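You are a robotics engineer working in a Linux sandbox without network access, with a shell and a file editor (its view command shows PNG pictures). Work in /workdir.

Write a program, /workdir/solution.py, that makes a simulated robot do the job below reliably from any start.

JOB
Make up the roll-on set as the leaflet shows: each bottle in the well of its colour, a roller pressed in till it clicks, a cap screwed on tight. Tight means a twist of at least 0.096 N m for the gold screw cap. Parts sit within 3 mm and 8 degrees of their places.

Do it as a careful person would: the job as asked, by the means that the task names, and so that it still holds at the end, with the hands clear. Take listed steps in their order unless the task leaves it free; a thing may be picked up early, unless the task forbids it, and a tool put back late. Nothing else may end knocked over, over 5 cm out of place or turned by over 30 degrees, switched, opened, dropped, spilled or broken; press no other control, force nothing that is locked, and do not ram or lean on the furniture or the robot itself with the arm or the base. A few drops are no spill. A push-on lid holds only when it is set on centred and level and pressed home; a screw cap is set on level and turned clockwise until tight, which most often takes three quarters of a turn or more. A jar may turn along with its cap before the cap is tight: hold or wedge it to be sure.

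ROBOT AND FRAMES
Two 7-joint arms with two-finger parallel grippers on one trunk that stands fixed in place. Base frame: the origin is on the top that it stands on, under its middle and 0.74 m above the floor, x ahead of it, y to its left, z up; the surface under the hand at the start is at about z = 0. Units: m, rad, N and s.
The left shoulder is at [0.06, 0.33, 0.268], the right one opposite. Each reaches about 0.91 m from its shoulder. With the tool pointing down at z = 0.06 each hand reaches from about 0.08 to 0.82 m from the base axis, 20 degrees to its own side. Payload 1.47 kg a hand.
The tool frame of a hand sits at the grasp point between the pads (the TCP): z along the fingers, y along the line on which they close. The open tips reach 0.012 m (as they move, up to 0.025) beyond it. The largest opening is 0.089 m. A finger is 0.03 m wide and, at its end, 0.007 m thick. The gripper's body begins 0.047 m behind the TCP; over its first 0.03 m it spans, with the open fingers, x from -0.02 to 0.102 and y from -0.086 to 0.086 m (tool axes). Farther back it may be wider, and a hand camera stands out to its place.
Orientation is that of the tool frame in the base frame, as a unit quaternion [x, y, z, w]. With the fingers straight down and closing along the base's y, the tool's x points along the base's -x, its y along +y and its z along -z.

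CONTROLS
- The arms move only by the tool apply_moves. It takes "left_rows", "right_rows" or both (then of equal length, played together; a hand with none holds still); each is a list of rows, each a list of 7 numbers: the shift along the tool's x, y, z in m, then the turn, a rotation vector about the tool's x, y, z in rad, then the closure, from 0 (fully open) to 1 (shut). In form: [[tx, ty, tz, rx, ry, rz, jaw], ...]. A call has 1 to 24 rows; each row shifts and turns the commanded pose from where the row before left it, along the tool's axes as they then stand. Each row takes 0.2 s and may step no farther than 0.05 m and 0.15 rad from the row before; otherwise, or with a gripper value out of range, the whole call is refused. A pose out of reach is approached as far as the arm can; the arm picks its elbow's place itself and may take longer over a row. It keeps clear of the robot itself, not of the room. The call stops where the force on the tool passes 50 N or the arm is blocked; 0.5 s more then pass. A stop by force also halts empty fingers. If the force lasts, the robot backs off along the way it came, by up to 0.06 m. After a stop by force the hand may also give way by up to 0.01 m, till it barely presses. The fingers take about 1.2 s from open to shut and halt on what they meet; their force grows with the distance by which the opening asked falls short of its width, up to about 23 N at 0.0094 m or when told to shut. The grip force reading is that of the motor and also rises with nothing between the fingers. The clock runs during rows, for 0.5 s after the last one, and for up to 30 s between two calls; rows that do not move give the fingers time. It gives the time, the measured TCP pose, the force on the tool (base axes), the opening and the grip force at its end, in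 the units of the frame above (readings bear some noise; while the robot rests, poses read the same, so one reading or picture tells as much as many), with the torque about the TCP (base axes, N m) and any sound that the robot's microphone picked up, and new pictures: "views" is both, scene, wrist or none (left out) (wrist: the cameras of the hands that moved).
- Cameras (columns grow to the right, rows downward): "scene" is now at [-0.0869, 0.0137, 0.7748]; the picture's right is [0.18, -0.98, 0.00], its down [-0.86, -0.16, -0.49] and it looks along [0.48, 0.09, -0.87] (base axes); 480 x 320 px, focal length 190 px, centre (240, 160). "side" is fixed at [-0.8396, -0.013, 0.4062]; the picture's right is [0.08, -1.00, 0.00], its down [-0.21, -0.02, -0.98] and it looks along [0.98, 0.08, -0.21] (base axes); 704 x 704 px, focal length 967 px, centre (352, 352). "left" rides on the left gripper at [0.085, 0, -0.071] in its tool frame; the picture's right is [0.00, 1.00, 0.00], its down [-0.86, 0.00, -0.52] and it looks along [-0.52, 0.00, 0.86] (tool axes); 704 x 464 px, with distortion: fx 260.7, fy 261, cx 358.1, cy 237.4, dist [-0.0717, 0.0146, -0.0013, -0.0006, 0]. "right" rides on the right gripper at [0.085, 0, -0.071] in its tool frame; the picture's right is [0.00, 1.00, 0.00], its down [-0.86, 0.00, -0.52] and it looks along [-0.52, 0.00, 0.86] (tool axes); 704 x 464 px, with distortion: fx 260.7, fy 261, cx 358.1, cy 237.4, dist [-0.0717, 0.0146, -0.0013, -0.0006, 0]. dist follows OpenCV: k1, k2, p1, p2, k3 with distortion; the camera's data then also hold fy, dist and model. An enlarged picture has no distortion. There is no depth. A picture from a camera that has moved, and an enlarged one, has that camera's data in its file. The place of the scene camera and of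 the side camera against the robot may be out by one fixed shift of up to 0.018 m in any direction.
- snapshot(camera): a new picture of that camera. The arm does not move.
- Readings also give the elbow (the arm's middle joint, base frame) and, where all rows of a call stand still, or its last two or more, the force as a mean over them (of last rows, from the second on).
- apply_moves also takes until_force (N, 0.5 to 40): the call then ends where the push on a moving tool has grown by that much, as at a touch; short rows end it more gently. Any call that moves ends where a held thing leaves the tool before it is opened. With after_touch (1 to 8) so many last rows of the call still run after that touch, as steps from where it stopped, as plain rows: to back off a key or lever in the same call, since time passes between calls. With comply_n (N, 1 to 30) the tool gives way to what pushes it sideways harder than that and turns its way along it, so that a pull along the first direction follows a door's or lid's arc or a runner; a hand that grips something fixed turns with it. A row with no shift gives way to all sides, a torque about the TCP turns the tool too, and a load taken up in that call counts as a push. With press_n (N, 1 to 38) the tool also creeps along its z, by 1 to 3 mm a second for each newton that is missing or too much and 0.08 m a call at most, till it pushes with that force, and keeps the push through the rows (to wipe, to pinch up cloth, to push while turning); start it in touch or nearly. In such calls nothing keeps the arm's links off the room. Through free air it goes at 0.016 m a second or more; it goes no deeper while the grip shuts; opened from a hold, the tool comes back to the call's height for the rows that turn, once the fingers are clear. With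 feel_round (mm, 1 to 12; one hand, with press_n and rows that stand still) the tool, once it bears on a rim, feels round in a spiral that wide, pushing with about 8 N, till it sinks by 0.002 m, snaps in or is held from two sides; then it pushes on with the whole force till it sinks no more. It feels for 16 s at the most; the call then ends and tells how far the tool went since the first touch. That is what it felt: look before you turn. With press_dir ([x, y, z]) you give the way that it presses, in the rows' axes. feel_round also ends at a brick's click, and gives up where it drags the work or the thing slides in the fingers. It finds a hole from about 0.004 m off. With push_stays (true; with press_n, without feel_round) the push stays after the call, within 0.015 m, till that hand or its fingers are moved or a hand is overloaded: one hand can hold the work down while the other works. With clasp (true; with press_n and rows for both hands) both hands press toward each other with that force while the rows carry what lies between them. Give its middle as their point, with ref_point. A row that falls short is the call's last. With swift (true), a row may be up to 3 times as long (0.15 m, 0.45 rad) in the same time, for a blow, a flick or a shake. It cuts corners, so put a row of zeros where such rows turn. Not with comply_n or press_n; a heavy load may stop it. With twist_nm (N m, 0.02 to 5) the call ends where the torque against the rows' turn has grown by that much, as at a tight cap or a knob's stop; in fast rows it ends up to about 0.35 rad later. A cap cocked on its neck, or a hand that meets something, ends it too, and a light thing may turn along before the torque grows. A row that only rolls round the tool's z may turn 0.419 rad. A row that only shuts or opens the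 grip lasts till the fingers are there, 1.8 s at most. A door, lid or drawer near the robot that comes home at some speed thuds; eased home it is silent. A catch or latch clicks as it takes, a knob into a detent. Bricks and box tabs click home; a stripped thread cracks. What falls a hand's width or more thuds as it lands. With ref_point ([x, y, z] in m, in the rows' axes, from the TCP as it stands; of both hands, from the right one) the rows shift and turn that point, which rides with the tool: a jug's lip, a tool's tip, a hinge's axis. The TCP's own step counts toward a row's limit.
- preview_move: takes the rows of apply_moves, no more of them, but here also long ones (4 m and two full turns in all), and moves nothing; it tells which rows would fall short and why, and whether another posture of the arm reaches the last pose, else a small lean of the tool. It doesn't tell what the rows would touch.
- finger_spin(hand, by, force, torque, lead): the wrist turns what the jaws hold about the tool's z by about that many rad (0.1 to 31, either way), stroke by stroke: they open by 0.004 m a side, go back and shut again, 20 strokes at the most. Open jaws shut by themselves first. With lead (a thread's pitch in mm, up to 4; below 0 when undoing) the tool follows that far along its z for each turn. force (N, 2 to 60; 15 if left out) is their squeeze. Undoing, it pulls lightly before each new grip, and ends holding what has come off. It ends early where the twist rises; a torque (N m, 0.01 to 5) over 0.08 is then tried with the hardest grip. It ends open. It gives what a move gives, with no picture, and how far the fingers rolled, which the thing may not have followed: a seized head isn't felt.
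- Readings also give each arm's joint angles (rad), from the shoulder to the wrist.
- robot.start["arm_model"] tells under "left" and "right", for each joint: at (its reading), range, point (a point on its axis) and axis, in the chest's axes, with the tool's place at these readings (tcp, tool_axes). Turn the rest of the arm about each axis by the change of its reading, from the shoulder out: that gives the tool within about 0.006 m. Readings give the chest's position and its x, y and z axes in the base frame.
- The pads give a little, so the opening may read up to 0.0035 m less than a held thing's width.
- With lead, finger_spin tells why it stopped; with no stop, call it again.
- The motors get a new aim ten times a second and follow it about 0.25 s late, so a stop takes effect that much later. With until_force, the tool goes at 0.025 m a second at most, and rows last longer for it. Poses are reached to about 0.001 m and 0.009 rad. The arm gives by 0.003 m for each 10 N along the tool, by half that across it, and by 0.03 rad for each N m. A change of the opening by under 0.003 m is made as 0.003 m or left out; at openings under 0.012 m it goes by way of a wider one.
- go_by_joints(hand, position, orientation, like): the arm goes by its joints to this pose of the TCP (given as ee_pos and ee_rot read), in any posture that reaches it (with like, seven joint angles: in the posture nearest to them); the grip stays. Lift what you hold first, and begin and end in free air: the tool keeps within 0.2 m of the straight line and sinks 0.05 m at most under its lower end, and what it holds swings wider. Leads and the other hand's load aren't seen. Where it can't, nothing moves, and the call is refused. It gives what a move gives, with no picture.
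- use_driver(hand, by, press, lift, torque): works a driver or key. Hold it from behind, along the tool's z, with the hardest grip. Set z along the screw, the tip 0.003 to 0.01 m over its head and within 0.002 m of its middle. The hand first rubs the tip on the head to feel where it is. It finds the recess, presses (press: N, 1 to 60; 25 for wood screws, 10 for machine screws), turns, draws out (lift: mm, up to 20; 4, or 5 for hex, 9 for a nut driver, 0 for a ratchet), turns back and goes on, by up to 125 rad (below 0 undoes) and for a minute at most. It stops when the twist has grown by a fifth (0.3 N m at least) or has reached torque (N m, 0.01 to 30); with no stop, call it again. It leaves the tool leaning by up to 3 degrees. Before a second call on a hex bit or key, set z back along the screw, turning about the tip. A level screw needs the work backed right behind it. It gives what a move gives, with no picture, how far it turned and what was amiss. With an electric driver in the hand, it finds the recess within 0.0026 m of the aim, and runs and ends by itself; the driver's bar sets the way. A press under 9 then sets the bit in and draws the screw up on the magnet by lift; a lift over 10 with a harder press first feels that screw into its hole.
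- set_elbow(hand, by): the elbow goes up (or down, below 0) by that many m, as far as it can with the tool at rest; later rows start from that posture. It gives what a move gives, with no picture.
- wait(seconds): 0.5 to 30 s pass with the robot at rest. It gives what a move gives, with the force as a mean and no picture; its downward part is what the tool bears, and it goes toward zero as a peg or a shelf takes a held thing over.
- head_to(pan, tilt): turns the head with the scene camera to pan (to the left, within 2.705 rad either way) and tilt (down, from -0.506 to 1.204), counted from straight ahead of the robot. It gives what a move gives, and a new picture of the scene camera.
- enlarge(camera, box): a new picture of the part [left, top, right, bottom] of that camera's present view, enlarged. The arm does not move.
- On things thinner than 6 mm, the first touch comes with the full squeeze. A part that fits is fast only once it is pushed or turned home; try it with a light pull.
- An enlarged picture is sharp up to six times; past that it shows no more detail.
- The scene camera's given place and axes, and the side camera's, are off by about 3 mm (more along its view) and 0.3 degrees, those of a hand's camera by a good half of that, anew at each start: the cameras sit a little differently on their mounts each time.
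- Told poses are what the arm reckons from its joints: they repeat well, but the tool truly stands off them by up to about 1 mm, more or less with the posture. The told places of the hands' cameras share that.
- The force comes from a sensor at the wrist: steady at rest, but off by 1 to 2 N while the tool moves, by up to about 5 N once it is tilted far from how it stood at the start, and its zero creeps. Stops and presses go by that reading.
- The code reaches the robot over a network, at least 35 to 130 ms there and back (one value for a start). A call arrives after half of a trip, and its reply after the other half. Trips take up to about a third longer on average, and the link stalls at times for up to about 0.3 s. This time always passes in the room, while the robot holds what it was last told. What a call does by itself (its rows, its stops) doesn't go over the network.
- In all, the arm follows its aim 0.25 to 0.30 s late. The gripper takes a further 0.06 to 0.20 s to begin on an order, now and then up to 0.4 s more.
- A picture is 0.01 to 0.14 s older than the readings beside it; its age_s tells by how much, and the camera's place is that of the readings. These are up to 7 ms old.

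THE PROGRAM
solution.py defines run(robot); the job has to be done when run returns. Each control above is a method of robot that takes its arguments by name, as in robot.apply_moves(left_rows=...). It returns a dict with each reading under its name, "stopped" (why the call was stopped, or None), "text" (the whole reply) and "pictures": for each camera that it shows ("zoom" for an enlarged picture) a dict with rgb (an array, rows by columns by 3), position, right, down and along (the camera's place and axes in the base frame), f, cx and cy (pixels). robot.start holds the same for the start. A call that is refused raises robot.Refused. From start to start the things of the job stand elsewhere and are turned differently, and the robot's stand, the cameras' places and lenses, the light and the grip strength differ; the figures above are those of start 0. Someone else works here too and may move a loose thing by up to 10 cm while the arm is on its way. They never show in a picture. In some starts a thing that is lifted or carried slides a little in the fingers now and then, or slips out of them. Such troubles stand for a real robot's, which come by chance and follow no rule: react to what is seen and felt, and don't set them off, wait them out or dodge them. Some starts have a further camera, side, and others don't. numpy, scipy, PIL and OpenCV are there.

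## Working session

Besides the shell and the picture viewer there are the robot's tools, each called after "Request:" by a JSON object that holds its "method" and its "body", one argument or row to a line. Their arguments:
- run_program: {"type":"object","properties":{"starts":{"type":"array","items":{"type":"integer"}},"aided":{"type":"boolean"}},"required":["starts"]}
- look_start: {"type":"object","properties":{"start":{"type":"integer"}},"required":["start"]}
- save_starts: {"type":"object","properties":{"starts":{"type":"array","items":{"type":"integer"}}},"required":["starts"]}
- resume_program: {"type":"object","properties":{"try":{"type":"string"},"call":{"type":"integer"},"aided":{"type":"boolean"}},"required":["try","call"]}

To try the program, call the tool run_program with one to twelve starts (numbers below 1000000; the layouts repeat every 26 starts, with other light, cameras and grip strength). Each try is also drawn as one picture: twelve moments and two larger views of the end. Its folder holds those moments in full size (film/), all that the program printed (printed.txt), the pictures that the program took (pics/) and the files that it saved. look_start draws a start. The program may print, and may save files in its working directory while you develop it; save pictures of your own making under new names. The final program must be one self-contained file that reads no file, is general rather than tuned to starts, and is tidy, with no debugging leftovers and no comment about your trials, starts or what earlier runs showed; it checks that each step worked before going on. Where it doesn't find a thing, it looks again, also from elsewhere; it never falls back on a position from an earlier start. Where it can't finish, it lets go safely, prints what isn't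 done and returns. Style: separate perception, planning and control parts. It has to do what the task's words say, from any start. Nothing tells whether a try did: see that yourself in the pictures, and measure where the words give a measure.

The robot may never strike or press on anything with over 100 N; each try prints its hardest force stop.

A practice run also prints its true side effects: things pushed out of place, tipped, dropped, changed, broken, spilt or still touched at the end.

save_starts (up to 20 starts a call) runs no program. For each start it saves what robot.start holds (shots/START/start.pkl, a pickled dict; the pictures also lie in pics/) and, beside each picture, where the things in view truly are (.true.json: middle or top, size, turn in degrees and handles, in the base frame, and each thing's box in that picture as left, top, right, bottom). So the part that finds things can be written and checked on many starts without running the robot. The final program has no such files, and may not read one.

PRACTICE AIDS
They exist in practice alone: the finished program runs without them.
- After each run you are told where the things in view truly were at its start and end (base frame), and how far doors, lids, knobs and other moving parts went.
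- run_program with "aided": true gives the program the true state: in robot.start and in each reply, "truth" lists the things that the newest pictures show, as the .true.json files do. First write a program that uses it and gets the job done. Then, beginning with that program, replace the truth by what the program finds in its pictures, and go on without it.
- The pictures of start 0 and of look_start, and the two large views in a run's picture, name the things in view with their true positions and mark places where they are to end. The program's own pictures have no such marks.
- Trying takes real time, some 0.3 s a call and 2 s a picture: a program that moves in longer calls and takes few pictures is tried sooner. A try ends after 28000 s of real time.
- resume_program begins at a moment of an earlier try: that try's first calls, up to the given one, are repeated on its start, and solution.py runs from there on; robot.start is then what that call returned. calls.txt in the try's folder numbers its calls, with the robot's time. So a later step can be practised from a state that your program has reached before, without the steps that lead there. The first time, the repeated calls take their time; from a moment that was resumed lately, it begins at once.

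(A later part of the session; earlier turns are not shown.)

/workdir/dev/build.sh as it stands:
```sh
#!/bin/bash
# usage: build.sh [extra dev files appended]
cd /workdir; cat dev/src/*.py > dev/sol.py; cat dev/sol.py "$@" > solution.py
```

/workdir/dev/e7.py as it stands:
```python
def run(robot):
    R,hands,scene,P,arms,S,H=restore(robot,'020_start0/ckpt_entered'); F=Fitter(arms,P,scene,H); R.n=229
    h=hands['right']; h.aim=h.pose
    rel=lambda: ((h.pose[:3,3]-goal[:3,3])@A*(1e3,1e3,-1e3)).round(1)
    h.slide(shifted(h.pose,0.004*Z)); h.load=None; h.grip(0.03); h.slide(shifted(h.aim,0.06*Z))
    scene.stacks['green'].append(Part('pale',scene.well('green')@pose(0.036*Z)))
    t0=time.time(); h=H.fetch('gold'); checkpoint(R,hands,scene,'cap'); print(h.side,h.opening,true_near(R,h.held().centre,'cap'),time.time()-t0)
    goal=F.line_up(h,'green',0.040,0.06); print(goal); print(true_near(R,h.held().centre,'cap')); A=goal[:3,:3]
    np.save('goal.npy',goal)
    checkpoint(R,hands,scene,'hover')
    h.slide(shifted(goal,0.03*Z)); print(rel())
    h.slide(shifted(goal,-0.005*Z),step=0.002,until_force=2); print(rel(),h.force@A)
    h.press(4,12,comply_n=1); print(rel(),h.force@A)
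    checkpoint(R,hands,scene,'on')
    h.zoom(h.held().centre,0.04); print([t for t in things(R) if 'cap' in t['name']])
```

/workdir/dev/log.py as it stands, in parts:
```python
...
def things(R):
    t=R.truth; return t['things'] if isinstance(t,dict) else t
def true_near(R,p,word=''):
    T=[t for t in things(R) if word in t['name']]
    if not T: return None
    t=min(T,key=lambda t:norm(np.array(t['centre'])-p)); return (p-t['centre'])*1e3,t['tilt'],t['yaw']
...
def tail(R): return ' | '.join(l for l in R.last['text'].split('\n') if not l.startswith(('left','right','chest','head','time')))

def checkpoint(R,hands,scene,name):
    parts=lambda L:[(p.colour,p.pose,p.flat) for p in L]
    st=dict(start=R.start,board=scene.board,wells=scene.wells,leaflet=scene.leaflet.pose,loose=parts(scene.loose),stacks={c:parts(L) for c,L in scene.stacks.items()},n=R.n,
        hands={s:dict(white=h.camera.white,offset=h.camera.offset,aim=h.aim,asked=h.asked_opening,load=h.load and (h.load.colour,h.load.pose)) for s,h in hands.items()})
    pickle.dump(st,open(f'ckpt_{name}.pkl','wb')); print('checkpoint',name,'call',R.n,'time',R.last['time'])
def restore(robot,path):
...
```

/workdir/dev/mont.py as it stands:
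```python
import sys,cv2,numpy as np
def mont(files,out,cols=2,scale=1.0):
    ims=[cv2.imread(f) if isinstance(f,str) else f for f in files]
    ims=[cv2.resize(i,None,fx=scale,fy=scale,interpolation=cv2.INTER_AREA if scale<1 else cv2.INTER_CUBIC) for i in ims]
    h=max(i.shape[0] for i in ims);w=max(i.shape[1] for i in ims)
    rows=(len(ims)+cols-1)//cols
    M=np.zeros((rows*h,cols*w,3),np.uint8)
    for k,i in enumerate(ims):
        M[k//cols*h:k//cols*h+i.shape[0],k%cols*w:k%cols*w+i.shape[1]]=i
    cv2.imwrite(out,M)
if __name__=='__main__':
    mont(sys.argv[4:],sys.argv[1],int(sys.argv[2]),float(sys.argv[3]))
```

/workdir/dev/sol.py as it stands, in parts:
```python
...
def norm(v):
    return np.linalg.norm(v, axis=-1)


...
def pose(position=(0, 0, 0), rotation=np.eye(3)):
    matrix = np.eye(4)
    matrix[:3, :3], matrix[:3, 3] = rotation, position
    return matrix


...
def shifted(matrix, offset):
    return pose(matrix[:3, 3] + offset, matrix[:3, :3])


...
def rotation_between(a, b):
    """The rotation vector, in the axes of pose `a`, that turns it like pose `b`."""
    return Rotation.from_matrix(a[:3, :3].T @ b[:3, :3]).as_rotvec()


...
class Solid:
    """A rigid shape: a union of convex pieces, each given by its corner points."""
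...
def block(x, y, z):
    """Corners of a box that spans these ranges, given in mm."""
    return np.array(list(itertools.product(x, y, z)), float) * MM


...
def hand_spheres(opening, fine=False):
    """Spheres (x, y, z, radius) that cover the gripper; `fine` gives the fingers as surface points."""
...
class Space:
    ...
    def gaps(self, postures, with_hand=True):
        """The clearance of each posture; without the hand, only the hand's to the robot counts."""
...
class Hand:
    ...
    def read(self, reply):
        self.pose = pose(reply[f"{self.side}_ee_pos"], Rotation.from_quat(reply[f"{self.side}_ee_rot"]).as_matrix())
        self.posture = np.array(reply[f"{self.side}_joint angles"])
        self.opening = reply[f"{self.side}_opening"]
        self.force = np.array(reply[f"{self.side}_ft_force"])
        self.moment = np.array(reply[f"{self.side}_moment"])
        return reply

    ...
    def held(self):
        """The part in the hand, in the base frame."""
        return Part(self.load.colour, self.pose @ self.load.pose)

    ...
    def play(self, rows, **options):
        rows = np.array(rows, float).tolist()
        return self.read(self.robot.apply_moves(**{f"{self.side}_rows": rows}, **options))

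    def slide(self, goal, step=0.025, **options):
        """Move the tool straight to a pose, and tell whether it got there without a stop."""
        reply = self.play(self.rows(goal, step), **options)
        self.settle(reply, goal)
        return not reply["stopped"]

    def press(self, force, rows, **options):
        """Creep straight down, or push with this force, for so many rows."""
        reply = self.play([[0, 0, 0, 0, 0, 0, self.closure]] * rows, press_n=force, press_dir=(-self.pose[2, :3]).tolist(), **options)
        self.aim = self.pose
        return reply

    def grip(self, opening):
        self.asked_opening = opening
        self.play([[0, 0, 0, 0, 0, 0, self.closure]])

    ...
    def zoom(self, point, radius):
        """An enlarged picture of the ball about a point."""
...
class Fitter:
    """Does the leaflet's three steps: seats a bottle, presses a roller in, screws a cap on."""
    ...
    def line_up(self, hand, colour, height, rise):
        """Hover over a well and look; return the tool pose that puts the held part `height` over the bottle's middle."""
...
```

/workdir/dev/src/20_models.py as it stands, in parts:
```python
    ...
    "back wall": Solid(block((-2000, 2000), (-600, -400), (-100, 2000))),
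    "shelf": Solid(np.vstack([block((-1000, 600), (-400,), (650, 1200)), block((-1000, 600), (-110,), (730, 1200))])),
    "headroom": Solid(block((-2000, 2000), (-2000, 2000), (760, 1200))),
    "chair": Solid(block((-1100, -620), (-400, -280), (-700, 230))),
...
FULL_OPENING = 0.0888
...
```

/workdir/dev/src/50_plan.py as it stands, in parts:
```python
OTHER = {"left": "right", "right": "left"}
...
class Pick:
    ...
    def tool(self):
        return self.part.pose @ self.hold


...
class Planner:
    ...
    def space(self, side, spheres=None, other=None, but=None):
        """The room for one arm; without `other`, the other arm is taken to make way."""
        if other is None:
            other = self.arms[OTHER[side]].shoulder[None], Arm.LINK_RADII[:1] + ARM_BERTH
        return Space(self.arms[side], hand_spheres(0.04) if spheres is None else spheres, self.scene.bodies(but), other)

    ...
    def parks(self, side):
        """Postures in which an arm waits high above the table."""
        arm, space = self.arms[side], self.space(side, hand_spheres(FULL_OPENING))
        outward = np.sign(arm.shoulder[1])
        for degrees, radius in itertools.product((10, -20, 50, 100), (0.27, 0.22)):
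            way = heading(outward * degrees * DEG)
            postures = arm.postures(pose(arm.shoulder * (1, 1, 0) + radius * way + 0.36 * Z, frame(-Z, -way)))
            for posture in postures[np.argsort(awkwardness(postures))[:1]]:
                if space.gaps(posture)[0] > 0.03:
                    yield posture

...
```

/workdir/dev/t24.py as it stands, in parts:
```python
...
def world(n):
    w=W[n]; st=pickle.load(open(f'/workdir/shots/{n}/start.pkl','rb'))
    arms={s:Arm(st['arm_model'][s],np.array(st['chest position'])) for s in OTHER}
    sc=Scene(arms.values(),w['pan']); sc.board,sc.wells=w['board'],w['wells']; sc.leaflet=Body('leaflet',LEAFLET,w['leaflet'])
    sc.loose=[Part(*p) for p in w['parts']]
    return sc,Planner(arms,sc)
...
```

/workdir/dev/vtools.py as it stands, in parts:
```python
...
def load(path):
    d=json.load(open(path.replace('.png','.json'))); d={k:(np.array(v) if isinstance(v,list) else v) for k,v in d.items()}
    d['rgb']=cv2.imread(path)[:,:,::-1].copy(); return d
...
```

```bash
cd /workdir; python - <<'E'
import re
p='dev/src/20_models.py'; s=open(p).read()
s=s.replace('''    "shelf": Solid(np.vstack([block((-1000, 600), (-400,), (650, 1200)), block((-1000, 600), (-110,), (730, 1200))])),
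''','''    "shelf": Solid(block((-1000, 600), (-400, -110), (730, 1200))),
    "shelf brackets": Solid(block((-1000, 600), (-400, -290), (650, 1200))),
''')
open(p,'w').write(s)
p='dev/src/50_plan.py'; s=open(p).read()
s=s.replace("itertools.product((10, -20, 50, 100), (0.27, 0.22)):","itertools.product((-10, 10, -30, 50, 100), (0.3, 0.26)):").replace("radius * way + 0.36 * Z","radius * way + 0.33 * Z")
open(p,'w').write(s)
E
dev/build.sh; cd dev; export OMP_NUM_THREADS=1 OPENBLAS_NUM_THREADS=1; cat data.py; cat > t29.py <<'E'
from t24 import *
for n in range(26):
    sc,P=world(n)
    print(n,[[ (P.arms[s].tool(q)[:3,3].round(2).tolist(), int(P.space(s,hand_spheres(FULL_OPENING)).gaps(q)[0]*1e3)) for q in P.parks(s)][:3] for s in OTHER],[len(list(P.parks(s))) for s in OTHER])
E
python t29.py
```

```text
import sys,glob,json,pickle; sys.path.insert(0,'/workdir/dev')
from sol import *
from vtools import load
from mont import mont
np.set_printoptions(precision=4,suppress=True,linewidth=200)
def folder(n): return [f for f in sorted(glob.glob(f'/workdir/runs/0*_start{n}')) if f.split('/')[-1][:3] in ('009','010','011')][0]
def survey(n):
    d=folder(n); L=pickle.load(open(d+'/log.pkl','rb'))
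    files=[f for f in sorted(glob.glob(d+'/pics/*.png')) if '/000_' not in f]
    assert len(files)==len(L['log']),(len(files),len(L['log']))
    return L['things'],[dict(kind=e[0],side=e[1],file=f,thing=e[3] if len(e)>3 else None) for f,e in zip(files,L['log'])]
def view(f,cam=None): return View(load(f),cam or Camera())
def true_frames(things):
    stand=[t for t in things if 'stand' in t['name']][0]; leaf=[t for t in things if 'leaflet' in t['name']][0]
    B=pose(np.array(stand['centre'])*(1,1,0),turn(Z,45*DEG))
    LR=turn(Z,(leaf['yaw']+180)*DEG); L=pose(np.array(leaf['centre'])*(1,1,0)+LR@(0,0.0965,0),LR)
    return B,L
def bgr(v): return v.rgb[:,:,::-1].copy()

def overlay(v,items,im=None,col=(0,255,0),s=1):
    im=cv2.resize(bgr(v),None,fx=s,fy=s,interpolation=cv2.INTER_CUBIC) if im is None else im
    for solid,at in items:
        p,px,n=outline(v,solid,at,140)
        for q in px[v.shows(px)]: cv2.circle(im,tuple(((q+0.5)*s*16-8).astype(int)),10,col,-1,cv2.LINE_AA,4)
    return im
PAINT={'red':(0,0,255),'green':(0,255,0),'blue':(255,0,0),'purple':(255,0,255),'gold':(0,255,255),'pale':(255,255,255),'black':(90,90,0)}
def painted(v):
    im=bgr(v)//3
    for c in ('pale','black','gold','red','green','blue','purple'): im[v.mask(c)>0]=PAINT[c]
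    return im
0 [[([0.36, 0.28, 0.33], 36), ([0.36, 0.38, 0.33], 43), ([0.32, 0.38, 0.33], 30)], [([0.32, -0.18, 0.33], 45), ([0.29, -0.2, 0.33], 36), ([0.01, -0.59, 0.33], 34)]] [7, 3]
1 [[([0.36, 0.28, 0.33], 36), ([0.36, 0.38, 0.33], 43), ([0.32, 0.38, 0.33], 30)], [([0.32, -0.18, 0.33], 45), ([0.29, -0.2, 0.33], 36), ([0.01, -0.59, 0.33], 34)]] [7, 3]
2 [[([0.36, 0.28, 0.33], 37), ([0.36, 0.38, 0.33], 43), ([0.32, 0.38, 0.33], 30)], [([0.32, -0.18, 0.33], 42), ([0.29, -0.2, 0.33], 36), ([0.02, -0.59, 0.33], 33)]] [7, 3]
3 [[([0.36, 0.28, 0.33], 36), ([0.36, 0.38, 0.33], 43), ([0.32, 0.38, 0.33], 30)], [([0.32, -0.18, 0.33], 42), ([0.29, -0.2, 0.33], 36), ([0.01, -0.59, 0.33], 33)]] [7, 3]
4 [[([0.36, 0.28, 0.33], 36), ([0.36, 0.38, 0.33], 43), ([0.32, 0.38, 0.33], 30)], [([0.32, -0.18, 0.33], 42), ([0.29, -0.2, 0.33], 36), ([0.01, -0.59, 0.33], 33)]] [7, 3]
5 [[([0.36, 0.28, 0.33], 36), ([0.36, 0.38, 0.33], 43), ([0.32, 0.38, 0.33], 30)], [([0.36, -0.28, 0.33], 39), ([0.32, -0.28, 0.33], 30), ([0.32, -0.18, 0.33], 46)]] [7, 6]
6 [[([0.36, 0.28, 0.33], 36), ([0.36, 0.38, 0.33], 43), ([0.32, 0.38, 0.33], 30)], [([0.32, -0.18, 0.33], 43), ([0.28, -0.2, 0.33], 36), ([0.01, -0.59, 0.33], 34)]] [7, 3]
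7 [[([0.36, 0.28, 0.33], 36), ([0.36, 0.38, 0.33], 43), ([0.32, 0.38, 0.33], 30)], [([0.32, -0.18, 0.33], 43), ([0.29, -0.2, 0.33], 36), ([0.01, -0.59, 0.33], 34)]] [7, 3]
8 [[([0.36, 0.28, 0.33], 36), ([0.36, 0.38, 0.33], 43), ([0.32, 0.38, 0.33], 30)], [([0.36, -0.28, 0.33], 40), ([0.32, -0.28, 0.33], 30), ([0.32, -0.18, 0.33], 46)]] [7, 6]
9 [[([0.36, 0.28, 0.33], 36), ([0.36, 0.38, 0.33], 43), ([0.32, 0.38, 0.33], 30)], [([0.32, -0.18, 0.33], 42), ([0.29, -0.2, 0.33], 36), ([0.01, -0.59, 0.33], 33)]] [7, 3]
10 [[([0.36, 0.28, 0.33], 36), ([0.36, 0.38, 0.33], 43), ([0.32, 0.38, 0.33], 30)], [([0.32, -0.18, 0.33], 42), ([0.29, -0.2, 0.33], 36), ([0.01, -0.59, 0.33], 33)]] [7, 3]
11 [[([0.36, 0.28, 0.33], 36), ([0.36, 0.38, 0.33], 43), ([0.32, 0.38, 0.33], 30)], [([0.32, -0.18, 0.33], 42), ([0.29, -0.2, 0.33], 36), ([0.01, -0.59, 0.33], 33)]] [7, 3]
12 [[([0.36, 0.28, 0.33], 36), ([0.36, 0.38, 0.33], 43), ([0.32, 0.38, 0.33], 30)], [([0.36, -0.28, 0.33], 40), ([0.32, -0.28, 0.33], 30), ([0.32, -0.18, 0.33], 46)]] [7, 6]
13 [[([0.36, 0.28, 0.33], 36), ([0.36, 0.38, 0.33], 43), ([0.32, 0.38, 0.33], 30)], [([0.32, -0.18, 0.33], 44), ([0.29, -0.2, 0.33], 36), ([0.01, -0.59, 0.33], 34)]] [7, 3]
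14 [[([0.36, 0.28, 0.33], 36), ([0.36, 0.38, 0.33], 43), ([0.32, 0.38, 0.33], 30)], [([0.32, -0.18, 0.33], 43), ([0.29, -0.2, 0.33], 36), ([0.01, -0.59, 0.33], 34)]] [7, 3]
15 [[([0.36, 0.28, 0.33], 36), ([0.36, 0.38, 0.33], 43), ([0.32, 0.38, 0.33], 30)], [([0.36, -0.28, 0.33], 39), ([0.32, -0.28, 0.33], 30), ([0.32, -0.18, 0.33], 46)]] [7, 6]
16 [[([0.36, 0.28, 0.33], 36), ([0.36, 0.38, 0.33], 43), ([0.32, 0.38, 0.33], 30)], [([0.32, -0.18, 0.33], 43), ([0.28, -0.2, 0.33], 36), ([0.01, -0.59, 0.33], 34)]] [7, 3]
17 [[([0.36, 0.28, 0.33], 36), ([0.36, 0.38, 0.33], 43), ([0.32, 0.38, 0.33], 30)], [([0.32, -0.18, 0.33], 43), ([0.29, -0.2, 0.33], 36), ([0.01, -0.59, 0.33], 34)]] [7, 3]
18 [[([0.36, 0.28, 0.33], 37), ([0.36, 0.38, 0.33], 43), ([0.32, 0.38, 0.33], 30)], [([0.32, -0.18, 0.33], 42), ([0.29, -0.2, 0.33], 36), ([0.02, -0.59, 0.33], 34)]] [7, 3]
19 [[([0.36, 0.28, 0.33], 37), ([0.36, 0.38, 0.33], 43), ([0.32, 0.38, 0.33], 30)], [([0.36, -0.28, 0.33], 39), ([0.32, -0.28, 0.33], 30), ([0.32, -0.18, 0.33], 46)]] [7, 6]
20 [[([0.36, 0.28, 0.33], 36), ([0.36, 0.38, 0.33], 43), ([0.32, 0.38, 0.33], 30)], [([0.36, -0.28, 0.33], 39), ([0.32, -0.28, 0.33], 30), ([0.32, -0.18, 0.33], 46)]] [7, 6]
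21 [[([0.36, 0.28, 0.33], 36), ([0.36, 0.38, 0.33], 43), ([0.25, 0.56, 0.33], 49)], [([0.32, -0.18, 0.33], 44), ([0.28, -0.2, 0.33], 36), ([0.01, -0.59, 0.33], 34)]] [6, 3]
22 [[([0.36, 0.28, 0.33], 36), ([0.36, 0.38, 0.33], 43), ([0.32, 0.38, 0.33], 30)], [([0.32, -0.18, 0.33], 44), ([0.29, -0.2, 0.33], 36), ([0.01, -0.59, 0.33], 34)]] [7, 3]
23 [[([0.36, 0.28, 0.33], 36), ([0.36, 0.38, 0.33], 43), ([0.32, 0.38, 0.33], 30)], [([0.32, -0.18, 0.33], 41), ([0.29, -0.2, 0.33], 36), ([0.01, -0.59, 0.33], 33)]] [7, 3]
24 [[([0.36, 0.28, 0.33], 36), ([0.36, 0.38, 0.33], 43), ([0.32, 0.38, 0.33], 30)], [([0.32, -0.18, 0.33], 42), ([0.29, -0.2, 0.33], 36), ([0.01, -0.59, 0.33], 33)]] [7, 3]
25 [[([0.36, 0.28, 0.33], 36), ([0.36, 0.38, 0.33], 43), ([0.32, 0.37, 0.33], 30)], [([0.32, -0.18, 0.33], 42), ([0.29, -0.2, 0.33], 36), ([0.02, -0.59, 0.33], 33)]] [7, 3]
```

```bash
cd /workdir; sed -i 's/if space.gaps(posture)\[0\] > 0.03:/if space.gaps(posture)[0] > 0.025:/' dev/src/50_plan.py; dev/build.sh dev/log.py dev/e7.py
```

```text
(no output)
```

Request:
{"method": "resume_program", "body": {
  "try": "021_start0",
  "call": 229,
  "aided": true
}}

```text
start 0: the program ran to its end; ended at 365 s after 34 calls; force stops 0; side effects: oils cap is still touched; picture: runs/030_start0/film.png
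truly, at the start (base frame, m): purple roll-on bottle middle [0.515, 0.125, 0.014], turned -111.0 degrees; blue roll-on bottle middle [0.506, 0.377, 0.042], turned -155.0 degrees; green roll-on bottle middle [0.197, -0.107, 0.042], turned 68.0 degrees; red roll-on bottle middle [0.392, 0.03, 0.014], turned 139.0 degrees; roller ball insert middle [0.55, 0.215, 0.008], turned 30.0 degrees; roller ball insert middle [0.393, 0.312, 0.009], turned -177.0 degrees; roller ball insert middle [0.317, -0.034, 0.009], turned -140.0 degrees; roller ball insert middle [0.168, -0.159, 0.008], turned -6.0 degrees; gold screw cap middle [0.587, 0.378, 0.022], turned 45.0 degrees; gold screw cap middle [0.603, 0.307, 0.022], turned -43.0 degrees; gold screw cap middle [0.139, 0.074, 0.016], turned 107.0 degrees; gold screw cap middle [0.114, -0.066, 0.022], turned -118.0 degrees; roll-on set leaflet middle [0.556, -0.018, 0.133], turned -134.0 degrees; marble oil stand middle [0.339, 0.134, 0.024], turned -135.0 degrees; roll-on board middle [0.339, 0.134, 0.011], turned -135.0 degrees
truly, at the end (base frame, m): purple roll-on bottle middle [0.408, 0.202, 0.052], turned 135.0 degrees; blue roll-on bottle middle [0.363, 0.157, 0.052], turned 135.0 degrees; green roll-on bottle middle [0.317, 0.111, 0.052], turned 135.0 degrees; red roll-on bottle middle [0.272, 0.066, 0.052], turned 45.0 degrees; roller ball insert middle [0.55, 0.215, 0.008], turned 30.0 degrees; roller ball insert middle [0.393, 0.312, 0.009], turned -151.0 degrees; roller ball insert middle [0.317, 0.111, 0.088], turned 149.0 degrees; roller ball insert middle [0.168, -0.159, 0.008], turned -6.0 degrees; gold screw cap middle [0.587, 0.378, 0.022], turned 45.0 degrees; gold screw cap middle [0.603, 0.307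, 0.022], turned -44.0 degrees; gold screw cap middle [0.321, 0.109, 0.1], turned 84.0 degrees; gold screw cap middle [0.114, -0.066, 0.022], turned -118.0 degrees; marble oil stand middle [0.34, 0.134, 0.024], turned -135.0 degrees; roll-on board middle [0.34, 0.134, 0.011], turned -135.0 degrees; roll-on set leaflet middle [0.556, -0.018, 0.133], turned -134.0 degrees
  refused go_by_joints it found no way there; nothing moved
   held [0.82] [ 0.2223 -2.3353 -4.3971]
   held [0.81 0.96] [ 0.7516 -1.9849 -3.089 ]
checkpoint cap call 254 time 353.8
left 0.0255 (array([ 1.7539, -2.9021, -0.0246]), 90, -31.0) 89.30044031143188
   held [0.61] [-1.2585 -0.2678  1.8508]
  load [-1.2585 -0.2678 30.1829] [-0.1685  0.0088 -0.9857]
  well [ 0.9663 -2.1255  1.4933] [ 0.0513 -0.0082  0.2448] [0.99 0.98 0.94 0.98]
[[ 0.8516 -0.5022 -0.15    0.3236]
 [-0.4964 -0.8647  0.0771  0.1071]
 [-0.1685  0.0088 -0.9857  0.123 ]
 [ 0.      0.      0.      1.    ]]
(array([-2.5787,  1.198 , -2.7779]), 3, 83.0)
checkpoint hover call 258 time 357.8
[-4.6  0.2 29.4]
  #260 apply_moves: stopped in row 10 (left hand): FORCE 
[-1.9  0.4 14.2] [ 0.393  -0.3385  0.0313]
[-0.3  0.3  3.8] [-1.1196 -0.8321 -3.5699]
checkpoint on call 261 time 364.8
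[{'name': 'gold screw cap', 'centre': [0.587, 0.378, 0.022], 'size': [0.026, 0.026, 0.032], 'yaw': 45.0, 'tilt': 90, 'foot_top_z': [0.009, 0.035]}, {'name': 'gold screw cap', 'centre': [0.603, 0.307, 0.022], 'size': [0.026, 0.026, 0.032], 'yaw': -44.0, 'tilt': 90, 'foot_top_z': [0.009, 0.035]}, {'name': 'gold screw cap', 'centre': [0.321, 0.109, 0.1], 'size': [0.026, 0.026, 0.032], 'yaw': 84.0, 'tilt': 11, 'foot_top_z': [0.081, 0.119]}, {'name': 'gold screw cap', 'centre': [0.114, -0.066, 0.022], 'size': [0.026, 0.026, 0.032], 'yaw': -118.0, 'tilt': 90, 'foot_top_z': [0.009, 0.035]}]
```

```bash
cd /workdir; ls runs/030_start0/pics | tail -20; cat runs/030_start0/trace.txt | cut -c1-330 | tail -30; python dev/mont.py dev/m1.png 3 0.7 $(ls runs/030_start0/pics/*.png | tail -6)
```

```text
278_zoom.json
278_zoom.png
290_zoom.json
290_zoom.png
292_zoom.json
292_zoom.png
303_zoom.json
303_zoom.png
304_zoom.json
304_zoom.png
308_zoom.json
308_zoom.png
230 308.3 apply_moves right {'right_rows': [-0.0, -0.0001, -0.004, 0.0, 0.0, 0.0, 1, 1.0]} -> [0.317, 0.1115, 0.1134] [1.059, 0.271, -0.016, 2.053, 0.005, 0.806, 1.826] [1.3, 1.7, 10.8] 0.0145 
231 309.9 apply_moves right {'right_rows': [0.0, 0.0, 0.0, 0.0, 0.0, 0.0, 1, 0.66]} -> [0.317, 0.1113, 0.1134] [1.058, 0.269, -0.016, 2.053, 0.005, 0.808, 1.826] [0.1, 0.0, 0.3] 0.0304 
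232 311.1 apply_moves right {'right_rows': [-0.0002, -0.0007, -0.06, 0.0, 0.0, 0.0, 3, 0.66]} -> [0.315, 0.108, 0.1652] [1.054, 0.188, -0.01, 1.997, 0.003, 0.956, 1.827] [0.0, 0.1, 0.2] 0.0299 
233 313.0 apply_moves right {'right_rows': [0.0, 0.0, 0.0, 0.0, 0.0, 0.0, 1, 0.57]} -> [0.3152, 0.1082, 0.1651] [1.054, 0.188, -0.012, 1.995, 0.003, 0.958, 1.827] [0.1, 0.3, -0.2] 0.0384 
234 315.1 go_by_joints right {'position': [0.139, 0.075, 0.126], 'like': [1.517, -0.037, -0.138, 2.401, -0.011, 0.777, 2.258]} -> [0.1402, 0.0763, 0.1259] [1.22, -0.033, 0.155, 2.398, 0.005, 0.777, 2.244] [0.1, 0.4, 0.2] 0.0384 
236 316.4 apply_moves right {'right_rows': [-0.0004, 0.0004, 0.03, -0.0002, -0.0001, -0.0124, 2, 0.57]} -> [0.14, 0.0758, 0.0962] [1.216, 0.028, 0.161, 2.429, -0.01, 0.682, 2.246] [0.1, 0.2, 0.2] 0.0384 
237 319.0 apply_moves right {'right_rows': [0.0, -0.0, 0.05, 0.0, 0.0, 0.0, 2, 0.57], 'until_force': 4} -> [0.1397, 0.0757, 0.0458] [1.215, 0.159, 0.159, 2.457, -0.054, 0.527, 2.279] [0.0, 0.1, 0.1] 0.0384 
238 320.2 apply_moves right {'right_rows': [0.0, 0.0, 0.0, 0.0, 0.0, 0.0, 1, 1.0]} -> [0.1397, 0.0756, 0.0456] [1.215, 0.159, 0.159, 2.457, -0.054, 0.527, 2.279] [0.0, 0.1, 0.1] 0.0255 
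239 322.4 apply_moves right {'right_rows': [0.0, 0.0, -0.08, 0.0, 0.0, 0.0, 7, 1.0]} -> [0.1389, 0.0756, 0.1263] [1.199, -0.038, 0.18, 2.403, 0.007, 0.775, 2.236] [-0.1, 0.1, -0.1] 0.0255 
240 331.5 apply_moves left {'left_rows': [0.0, 0.0, 0.0, 0.0, 0.0, 0.0, 1, 0.59]} -> [0.3261, 0.3767, 0.3598] [-0.649, -0.744, 0.295, 2.253, 0.197, 1.609, 2.894] [0.2, -0.1, -0.1] 0.0361 
241 333.4 go_by_joints right {'position': [0.139, 0.075, 0.176], 'like': [1.198, -0.126, 0.178, 2.336, 0.025, 0.929, 2.221]} -> [0.1389, 0.0747, 0.1756] [1.19, -0.127, 0.183, 2.339, 0.026, 0.927, 2.218] [0.0, 0.0, 0.1] 0.0255 
242 336.4 go_by_joints right {'position': [0.318, 0.095, 0.182], 'like': [1.242, 0.084, 0.119, 2.333, -1.388, 1.003, 1.018]} -> [0.3185, 0.095, 0.1815] [1.19, 0.087, 0.175, 2.33, -1.389, 1.014, 1.018] [-0.5, 0.2, -0.7] 0.0255 
243 339.5 go_by_joints right {'position': [0.255, 0.254, 0.2], 'like': [1.293, 0.295, 0.054, 2.326, -2.802, 1.079, -0.182]} -> [0.2551, 0.254, 0.1996] [1.295, 0.295, 0.052, 2.327, -2.803, 1.08, -0.175] [-0.1, -0.4, 0.7] 0.0255 
244 341.6 go_by_joints left {'position': [0.331, 0.336, 0.2], 'like': [-0.697, 0.468, 0.152, 2.066, 0.56, 2.074, 1.942]} -> [0.3313, 0.336, 0.2001] [-0.7, 0.466, 0.152, 2.066, 0.562, 2.072, 1.941] [-0.4, -0.3, -0.8] 0.0361 
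246 342.8 apply_moves left {'left_rows': [0.0262, 0.0019, 0.0288, 0.0205, -0.0575, -0.0037, 2, 0.59]} -> [0.2941, 0.3239, 0.1987] [-0.723, 0.375, 0.122, 2.239, 0.562, 2.032, 1.885] [-1.3, -0.5, -1.0] 0.0361 
248 343.7 apply_moves left {'left_rows': [0.0003, -0.0011, 0.0001, -0.0295, -0.0005, 0.0017, 1, 0.59]} -> [0.2946, 0.3236, 0.1991] [-0.719, 0.354, 0.122, 2.244, 0.56, 2.019, 1.892] [-0.6, -0.4, -0.8] 0.0361 
249 345.3 apply_moves left {'left_rows': [0.0, 0.0, 0.025, 0.0, 0.0, 0.0, 2, 0.59], 'until_force': 4} -> [0.2834, 0.3013, 0.1994] [-0.698, 0.3, 0.133, 2.327, 0.588, 1.986, 1.885] [-0.4, -0.5, -0.8] 0.0361 
250 346.5 apply_moves left {'left_rows': [0.0, 0.0, 0.0, 0.0, 0.0, 0.0, 1, 1.0]} -> [0.2835, 0.3014, 0.1992] [-0.698, 0.3, 0.133, 2.327, 0.588, 1.984, 1.885] [-0.4, -0.4, -1.0] 0.0255 
251 347.9 apply_moves right {'right_rows': [0.0, 0.0, 0.0, 0.0, 0.0, 0.0, 1, 0.59]} -> [0.2548, 0.2538, 0.1999] [1.297, 0.297, 0.052, 2.328, -2.803, 1.087, -0.18] [-0.3, -0.2, 0.7] 0.0363 
252 349.1 apply_moves right {'right_rows': [0.0, -0.0, -0.055, 0.0, 0.0, 0.0, 3, 0.59]} -> [0.2278, 0.2067, 0.1997] [1.314, 0.171, 0.082, 2.519, -2.761, 1.154, -0.176] [-0.2, -0.1, 0.8] 0.0363 
253 351.5 go_by_joints right {'position': [0.459, -0.089, 0.343], 'like': [1.171, -0.247, -0.136, 2.403, -1.488, 1.322, -1.539]} -> [0.4595, -0.0894, 0.3423] [1.082, -0.244, -0.058, 2.405, -1.48, 1.3, -1.536] [-0.8, 0.1, -0.9] 0.0363 
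254 353.8 go_by_joints right {'position': [0.32, -0.18, 0.33], 'like': [1.029, -0.664, -0.354, 2.287, -0.216, 1.49, -2.902]} -> [0.3193, -0.1805, 0.3301] [1.023, -0.668, -0.349, 2.29, -0.215, 1.487, -2.906] [0.3, 0.2, 0.2] 0.0363 
255 355.9 go_by_joints left {'position': [0.281, 0.242, 0.136], 'like': [-0.042, -0.049, 0.109, 2.45, 0.314, 1.475, 1.013]} -> [0.2812, 0.2423, 0.1362] [-0.145, -0.052, 0.213, 2.45, 0.318, 1.475, 1.007] [0.3, 0.7, -1.2] 0.0255 
256 357.8 go_by_joints left {'position': [0.317, 0.112, 0.18], 'like': [0.614, -0.398, 0.085, 2.574, 0.04, 0.965, 0.142]} -> [0.3174, 0.1122, 0.1804] [0.609, -0.394, 0.091, 2.571, 0.038, 0.967, 0.145] [0.2, -0.1, 0.3] 0.0255 
259 359.2 apply_moves left {'left_rows': [0.0094, 0.0013, 0.0269, -0.0089, -0.1693, -0.0009, 2, 1.0]} -> [0.324, 0.1069, 0.1528] [0.602, -0.185, 0.079, 2.44, 0.054, 1.054, 0.122] [0.4, 0.2, -0.1] 0.0255 
260 361.8 apply_moves left {'left_rows': [0.0059, -0.0003, 0.0345, 0.0, 0.0, 0.0, 18, 1.0], 'until_force': 2} -> [0.3239, 0.1066, 0.1374] [0.6, -0.159, 0.082, 2.464, 0.054, 1.004, 0.122] [0.5, 0.1, -0.1] 0.0255 stopped in row 10 (left hand): the force on the tool changed by as much as was asked; the commanded pose now lies on th
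261 364.8 apply_moves left {'left_rows': [0.0, 0.0, 0.0, 0.0, 0.0, 0.0, 12, 1.0], 'press_n': 4, 'comply_n': 1} -> [0.3238, 0.1067, 0.1268] [0.599, -0.136, 0.084, 2.477, 0.052, 0.97, 0.122] [0.0, 1.0, 3.7] 0.0255 
```

View /workdir/dev/m1.png

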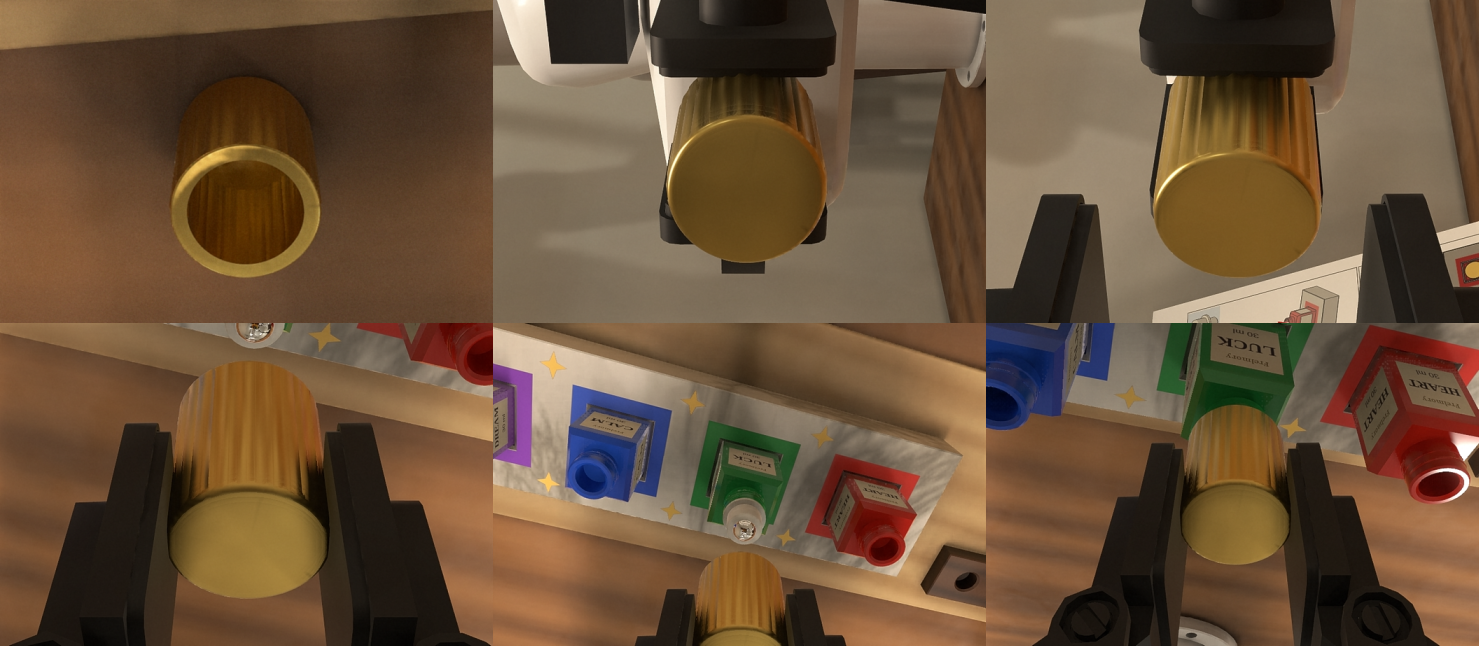

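```bash
cd /workdir; cat > dev/e9.py <<'E'
def run(robot):
    R,hands,scene,P,arms,S,H=restore(robot,'030_start0/ckpt_cap'); F=Fitter(arms,P,scene,H)
    global fit_held
    fit_held=lambda part,*a,**k: part
    h=hands['left']
    rel=lambda: ((h.pose[:3,3]-goal[:3,3])@A*(1e3,1e3,-1e3)).round(1)
    cap=lambda: [(t['centre'],t['yaw'],t['tilt']) for t in things(R) if norm(np.array(t['centre'][:2])-goal[:2,3])<0.015]
    goal=F.line_up(h,'green',0.040,0.06); print(goal); print(true_near(R,h.held().centre,'cap')); A=goal[:3,:3]
    np.save('goal.npy',goal)
    checkpoint(R,hands,scene,'hover')
    h.slide(shifted(goal,0.03*Z)); print(rel())
    h.slide(shifted(goal,-0.005*Z),step=0.002,until_force=2); print(rel(),h.force@A)
    h.press(4,12,comply_n=1); print(rel(),h.force@A)
    h.zoom(h.held().centre,0.04); print(cap())
    h.press(4,12,comply_n=1); print(rel(),h.force@A)
    h.zoom(h.held().centre,0.04); print(cap())
    checkpoint(R,hands,scene,'on')
    h.grip(0.036); print(rel(),h.force@A)
    h.zoom(h.held().centre,0.04); print(cap()); print(R.truth.keys() if isinstance(R.truth,dict) else '')
    checkpoint(R,hands,scene,'open')
E
dev/build.sh dev/log.py dev/e9.py
```

```text
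(no output)
```

Request:
{"method": "resume_program", "body": {
  "try": "030_start0",
  "call": 254,
  "aided": true
}}

```text
start 0: the program ran to its end; ended at 370 s after 12 calls; force stops 0; side effects: none; picture: runs/031_start0/film.png
truly, at the start (base frame, m): purple roll-on bottle middle [0.515, 0.125, 0.014], turned -111.0 degrees; blue roll-on bottle middle [0.506, 0.377, 0.042], turned -155.0 degrees; green roll-on bottle middle [0.197, -0.107, 0.042], turned 68.0 degrees; red roll-on bottle middle [0.392, 0.03, 0.014], turned 139.0 degrees; roller ball insert middle [0.55, 0.215, 0.008], turned 30.0 degrees; roller ball insert middle [0.393, 0.312, 0.009], turned -177.0 degrees; roller ball insert middle [0.317, -0.034, 0.009], turned -140.0 degrees; roller ball insert middle [0.168, -0.159, 0.008], turned -6.0 degrees; gold screw cap middle [0.587, 0.378, 0.022], turned 45.0 degrees; gold screw cap middle [0.603, 0.307, 0.022], turned -43.0 degrees; gold screw cap middle [0.139, 0.074, 0.016], turned 107.0 degrees; gold screw cap middle [0.114, -0.066, 0.022], turned -118.0 degrees; roll-on set leaflet middle [0.556, -0.018, 0.133], turned -134.0 degrees; marble oil stand middle [0.339, 0.134, 0.024], turned -135.0 degrees; roll-on board middle [0.339, 0.134, 0.011], turned -135.0 degrees
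truly, at the end (base frame, m): purple roll-on bottle middle [0.408, 0.202, 0.052], turned 135.0 degrees; blue roll-on bottle middle [0.363, 0.157, 0.052], turned 135.0 degrees; green roll-on bottle middle [0.317, 0.111, 0.052], turned 135.0 degrees; red roll-on bottle middle [0.271, 0.066, 0.052], turned 45.0 degrees; roller ball insert middle [0.55, 0.215, 0.008], turned 30.0 degrees; roller ball insert middle [0.393, 0.312, 0.009], turned -149.0 degrees; roller ball insert middle [0.317, 0.111, 0.088], turned 149.0 degrees; roller ball insert middle [0.168, -0.159, 0.008], turned -6.0 degrees; gold screw cap middle [0.587, 0.378, 0.022], turned 45.0 degrees; gold screw cap middle [0.603, 0.307, 0.022], turned -43.0 degrees; gold screw cap middle [0.317, 0.111, 0.096], turned 85.0 degrees; gold screw cap middle [0.114, -0.066, 0.022], turned -118.0 degrees; marble oil stand middle [0.34, 0.134, 0.024], turned -135.0 degrees; roll-on board middle [0.339, 0.134, 0.011], turned -135.0 degrees; roll-on set leaflet middle [0.556, -0.018, 0.133], turned -134.0 degrees
  load [ 0.      0.     28.3321] [-0. -0. -1.]
  well [ 0.9438 -2.2027  1.4475] [ 0.0468 -0.0153  0.2774] [0.99 0.98 0.95 0.98]
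[[ 0.8663 -0.4995 -0.      0.3181]
 [-0.4995 -0.8663  0.      0.1102]
 [-0.     -0.     -1.      0.1218]
 [ 0.      0.      0.      1.    ]]
(array([-0.6841,  0.1052, -1.5318]), 3, 84.0)
checkpoint hover call 258 time 358.1
[-0.1  0.1 29.9]
  #260 apply_moves: stopped in row 13 (left hand): FORCE 
[0.7 0.  8.5] [ 0.3098 -0.0632 -0.1   ]
[ 1.  -0.2  7.3] [ 0.3832 -0.3364 -4.4   ]
[([0.317, 0.111, 0.052], 135.0, 0), ([0.317, 0.111, 0.088], 150.0, 0), ([0.319, 0.11, 0.103], 84.0, 2)]
[ 0.6 -0.3  7.2] [ 0.4698 -0.3863 -2.5   ]
[([0.316, 0.112, 0.052], 135.0, 0), ([0.316, 0.112, 0.088], 150.0, 1), ([0.319, 0.11, 0.103], 85.0, 2)]
checkpoint on call 264 time 368.9
[ 0.4 -0.1  5.9] [ 0.4097  0.11   -0.2   ]
[([0.317, 0.111, 0.052], 135.0, 0), ([0.317, 0.111, 0.088], 149.0, 0), ([0.317, 0.111, 0.096], 85.0, 0)]

checkpoint open call 266 time 370.2
```

```bash
cd /workdir; cat > dev/e9.py <<'E'
def run(robot):
    R,hands,scene,P,arms,S,H=restore(robot,'031_start0/ckpt_open'); F=Fitter(arms,P,scene,H)
    h=hands['left']; goal=np.load('/workdir/runs/031_start0/goal.npy'); A=goal[:3,:3]
    rel=lambda: ((h.pose[:3,3]-goal[:3,3])@A*(1e3,1e3,-1e3)).round(1)
    cap=lambda: [(t['centre'],t['yaw'],t['tilt']) for t in things(R) if norm(np.array(t['centre'][:2])-goal[:2,3])<0.015]
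    h.slide(shifted(goal,0.002*Z)); print(rel(),h.posture)
    h.grip(0); print(rel(),h.force@A,h.opening)
    for i in range(5):
        r=h.read(R.finger_spin(hand='left',by=2.5,torque=0.13,lead=2.5)); print(r['time'],rel(),h.force@A,h.moment@A,h.opening,h.posture[6],tail(R)); print({k:v for k,v in r.items() if not k.startswith(('left','right','chest','head','text','pic','truth'))})
        h.zoom(h.held().centre,0.04); print(cap())
        if 'tight' in r['text']: break
E
dev/build.sh dev/log.py dev/e9.py
```

```text
(no output)
```

Request:
{"method": "resume_program", "body": {
  "try": "031_start0",
  "call": 266,
  "aided": true
}}

```text
start 0: the program ran to its end; ended at 466 s after 12 calls; force stops 0; side effects: none; picture: runs/032_start0/film.png
truly, at the start (base frame, m): purple roll-on bottle middle [0.515, 0.125, 0.014], turned -111.0 degrees; blue roll-on bottle middle [0.506, 0.377, 0.042], turned -155.0 degrees; green roll-on bottle middle [0.197, -0.107, 0.042], turned 68.0 degrees; red roll-on bottle middle [0.392, 0.03, 0.014], turned 139.0 degrees; roller ball insert middle [0.55, 0.215, 0.008], turned 30.0 degrees; roller ball insert middle [0.393, 0.312, 0.009], turned -177.0 degrees; roller ball insert middle [0.317, -0.034, 0.009], turned -140.0 degrees; roller ball insert middle [0.168, -0.159, 0.008], turned -6.0 degrees; gold screw cap middle [0.587, 0.378, 0.022], turned 45.0 degrees; gold screw cap middle [0.603, 0.307, 0.022], turned -43.0 degrees; gold screw cap middle [0.139, 0.074, 0.016], turned 107.0 degrees; gold screw cap middle [0.114, -0.066, 0.022], turned -118.0 degrees; roll-on set leaflet middle [0.556, -0.018, 0.133], turned -134.0 degrees; marble oil stand middle [0.339, 0.134, 0.024], turned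 -135.0 degrees; roll-on board middle [0.339, 0.134, 0.011], turned -135.0 degrees
truly, at the end (base frame, m): purple roll-on bottle middle [0.408, 0.202, 0.052], turned 135.0 degrees; blue roll-on bottle middle [0.363, 0.157, 0.052], turned 135.0 degrees; green roll-on bottle middle [0.317, 0.112, 0.052], turned 133.0 degrees; red roll-on bottle middle [0.272, 0.066, 0.052], turned 45.0 degrees; roller ball insert middle [0.55, 0.215, 0.008], turned 30.0 degrees; roller ball insert middle [0.393, 0.311, 0.009], turned -140.0 degrees; roller ball insert middle [0.317, 0.112, 0.088], turned 148.0 degrees; roller ball insert middle [0.168, -0.159, 0.008], turned -6.0 degrees; gold screw cap middle [0.587, 0.378, 0.022], turned 45.0 degrees; gold screw cap middle [0.603, 0.307, 0.022], turned -43.0 degrees; gold screw cap middle [0.317, 0.112, 0.09], turned 93.0 degrees; gold screw cap middle [0.114, -0.066, 0.022], turned -118.0 degrees; marble oil stand middle [0.34, 0.134, 0.024], turned -135.0 degrees; roll-on board middle [0.34, 0.134, 0.011], turned -135.0 degrees; roll-on set leaflet middle [0.556, -0.018, 0.133], turned -134.0 degrees
[-0.9  0.1  0.7] [ 0.604 -0.276  0.108  2.656  0.03   0.764  0.164]
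[-0.9  0.1  0.8] [ 0.2732  0.0734 -0.2   ] 0.0255
380.2 [-1.   0.3 -0.6] [ 0.2599 -0.1498 -0.    ] [-0.0113 -0.0396  0.01  ] 0.0384 -2.272 fingers rolled: 2.496 | strokes: 2
{'stopped': None, 'time': 380.2, 'fingers rolled': 2.496, 'strokes': 2}
[([0.317, 0.112, 0.052], 133.0, 0), ([0.317, 0.112, 0.088], 148.0, 0), ([0.317, 0.112, 0.094], -58.0, 0)]
395.9 [-1.7  0.3 -1.1] [ 0.0866 -0.0499 -0.1   ] [ 0.016  -0.0323 -0.    ] 0.0384 -2.646 fingers rolled: 2.496 | strokes: 2
{'stopped': None, 'time': 395.9, 'fingers rolled': 2.496, 'strokes': 2}
[([0.317, 0.112, 0.052], 133.0, 0), ([0.317, 0.112, 0.088], 148.0, 0), ([0.317, 0.112, 0.093], 159.0, 0)]
419.4 [-1.2  0.1 -2.8] [ 0.3965 -0.1132  0.1   ] [-0.0126 -0.062   0.    ] 0.0384 -2.033 fingers rolled: 2.496 | strokes: 3
{'stopped': None, 'time': 419.4, 'fingers rolled': 2.496, 'strokes': 3}
[([0.317, 0.112, 0.052], 133.0, 0), ([0.317, 0.112, 0.088], 147.0, 0), ([0.317, 0.112, 0.092], 16.0, 0)]
435.0 [-1.1  0.3 -3.8] [ 0.0866 -0.0499 -0.1   ] [ 0.0123 -0.0187 -0.    ] 0.0384 -2.41 fingers rolled: 2.496 | strokes: 2
{'stopped': None, 'time': 435.0, 'fingers rolled': 2.496, 'strokes': 2}
[([0.317, 0.112, 0.052], 133.0, 0), ([0.317, 0.112, 0.088], 148.0, 0), ([0.317, 0.112, 0.091], -127.0, 0)]
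  #277 finger_spin: the twist at the wrist rose to the torque asked for 
466.1 [-1.1  0.4 -5.4] [ 0.0999  0.1733 -0.1   ] [ 0.0347 -0.02    0.01  ] 0.0384 -1.775 fingers rolled: 2.461 | strokes: 4 | stopped: the twist at the wrist rose to the torque asked for
{'stopped': 'the twist at the wrist rose to the torque asked for', 'time': 466.1, 'fingers rolled': 2.461, 'strokes': 4}
[([0.317, 0.112, 0.052], 133.0, 0), ([0.317, 0.112, 0.088], 148.0, 0), ([0.317, 0.112, 0.09], 93.0, 0)]
```

```bash
cd /workdir; cat > dev/e9.py <<'E'
def run(robot):
    R,hands,scene,P,arms,S,H=restore(robot,'031_start0/ckpt_open'); F=Fitter(arms,P,scene,H); R.n=278
    h=hands['left']; goal=np.load('/workdir/runs/031_start0/goal.npy'); A=goal[:3,:3]; h.aim=h.pose
    rel=lambda: ((h.pose[:3,3]-goal[:3,3])@A*(1e3,1e3,-1e3)).round(1)
    cap=lambda: [(t['centre'],t['yaw'],t['tilt']) for t in things(R) if norm(np.array(t['centre'][:2])-goal[:2,3])<0.015 and 'roller' not in t['name']]
    print(R.last['text'])
    h.grip(0); print(rel(),h.force@A,h.moment,h.opening,R.last['left_grasp_force']); p0=h.pose
    for i in range(14):
        h.play([[0,0,0,0,0,0.025,1]]); print(i,'%.3f'%rotation_between(p0,h.pose)[2],h.moment,h.force)
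        if i%3==2: h.zoom(h.held().centre,0.04); print(cap())
    h.grip(0.036); h.zoom(h.held().centre,0.04); print(cap())
E
dev/build.sh dev/log.py dev/e9.py
```

```text
(no output)
```

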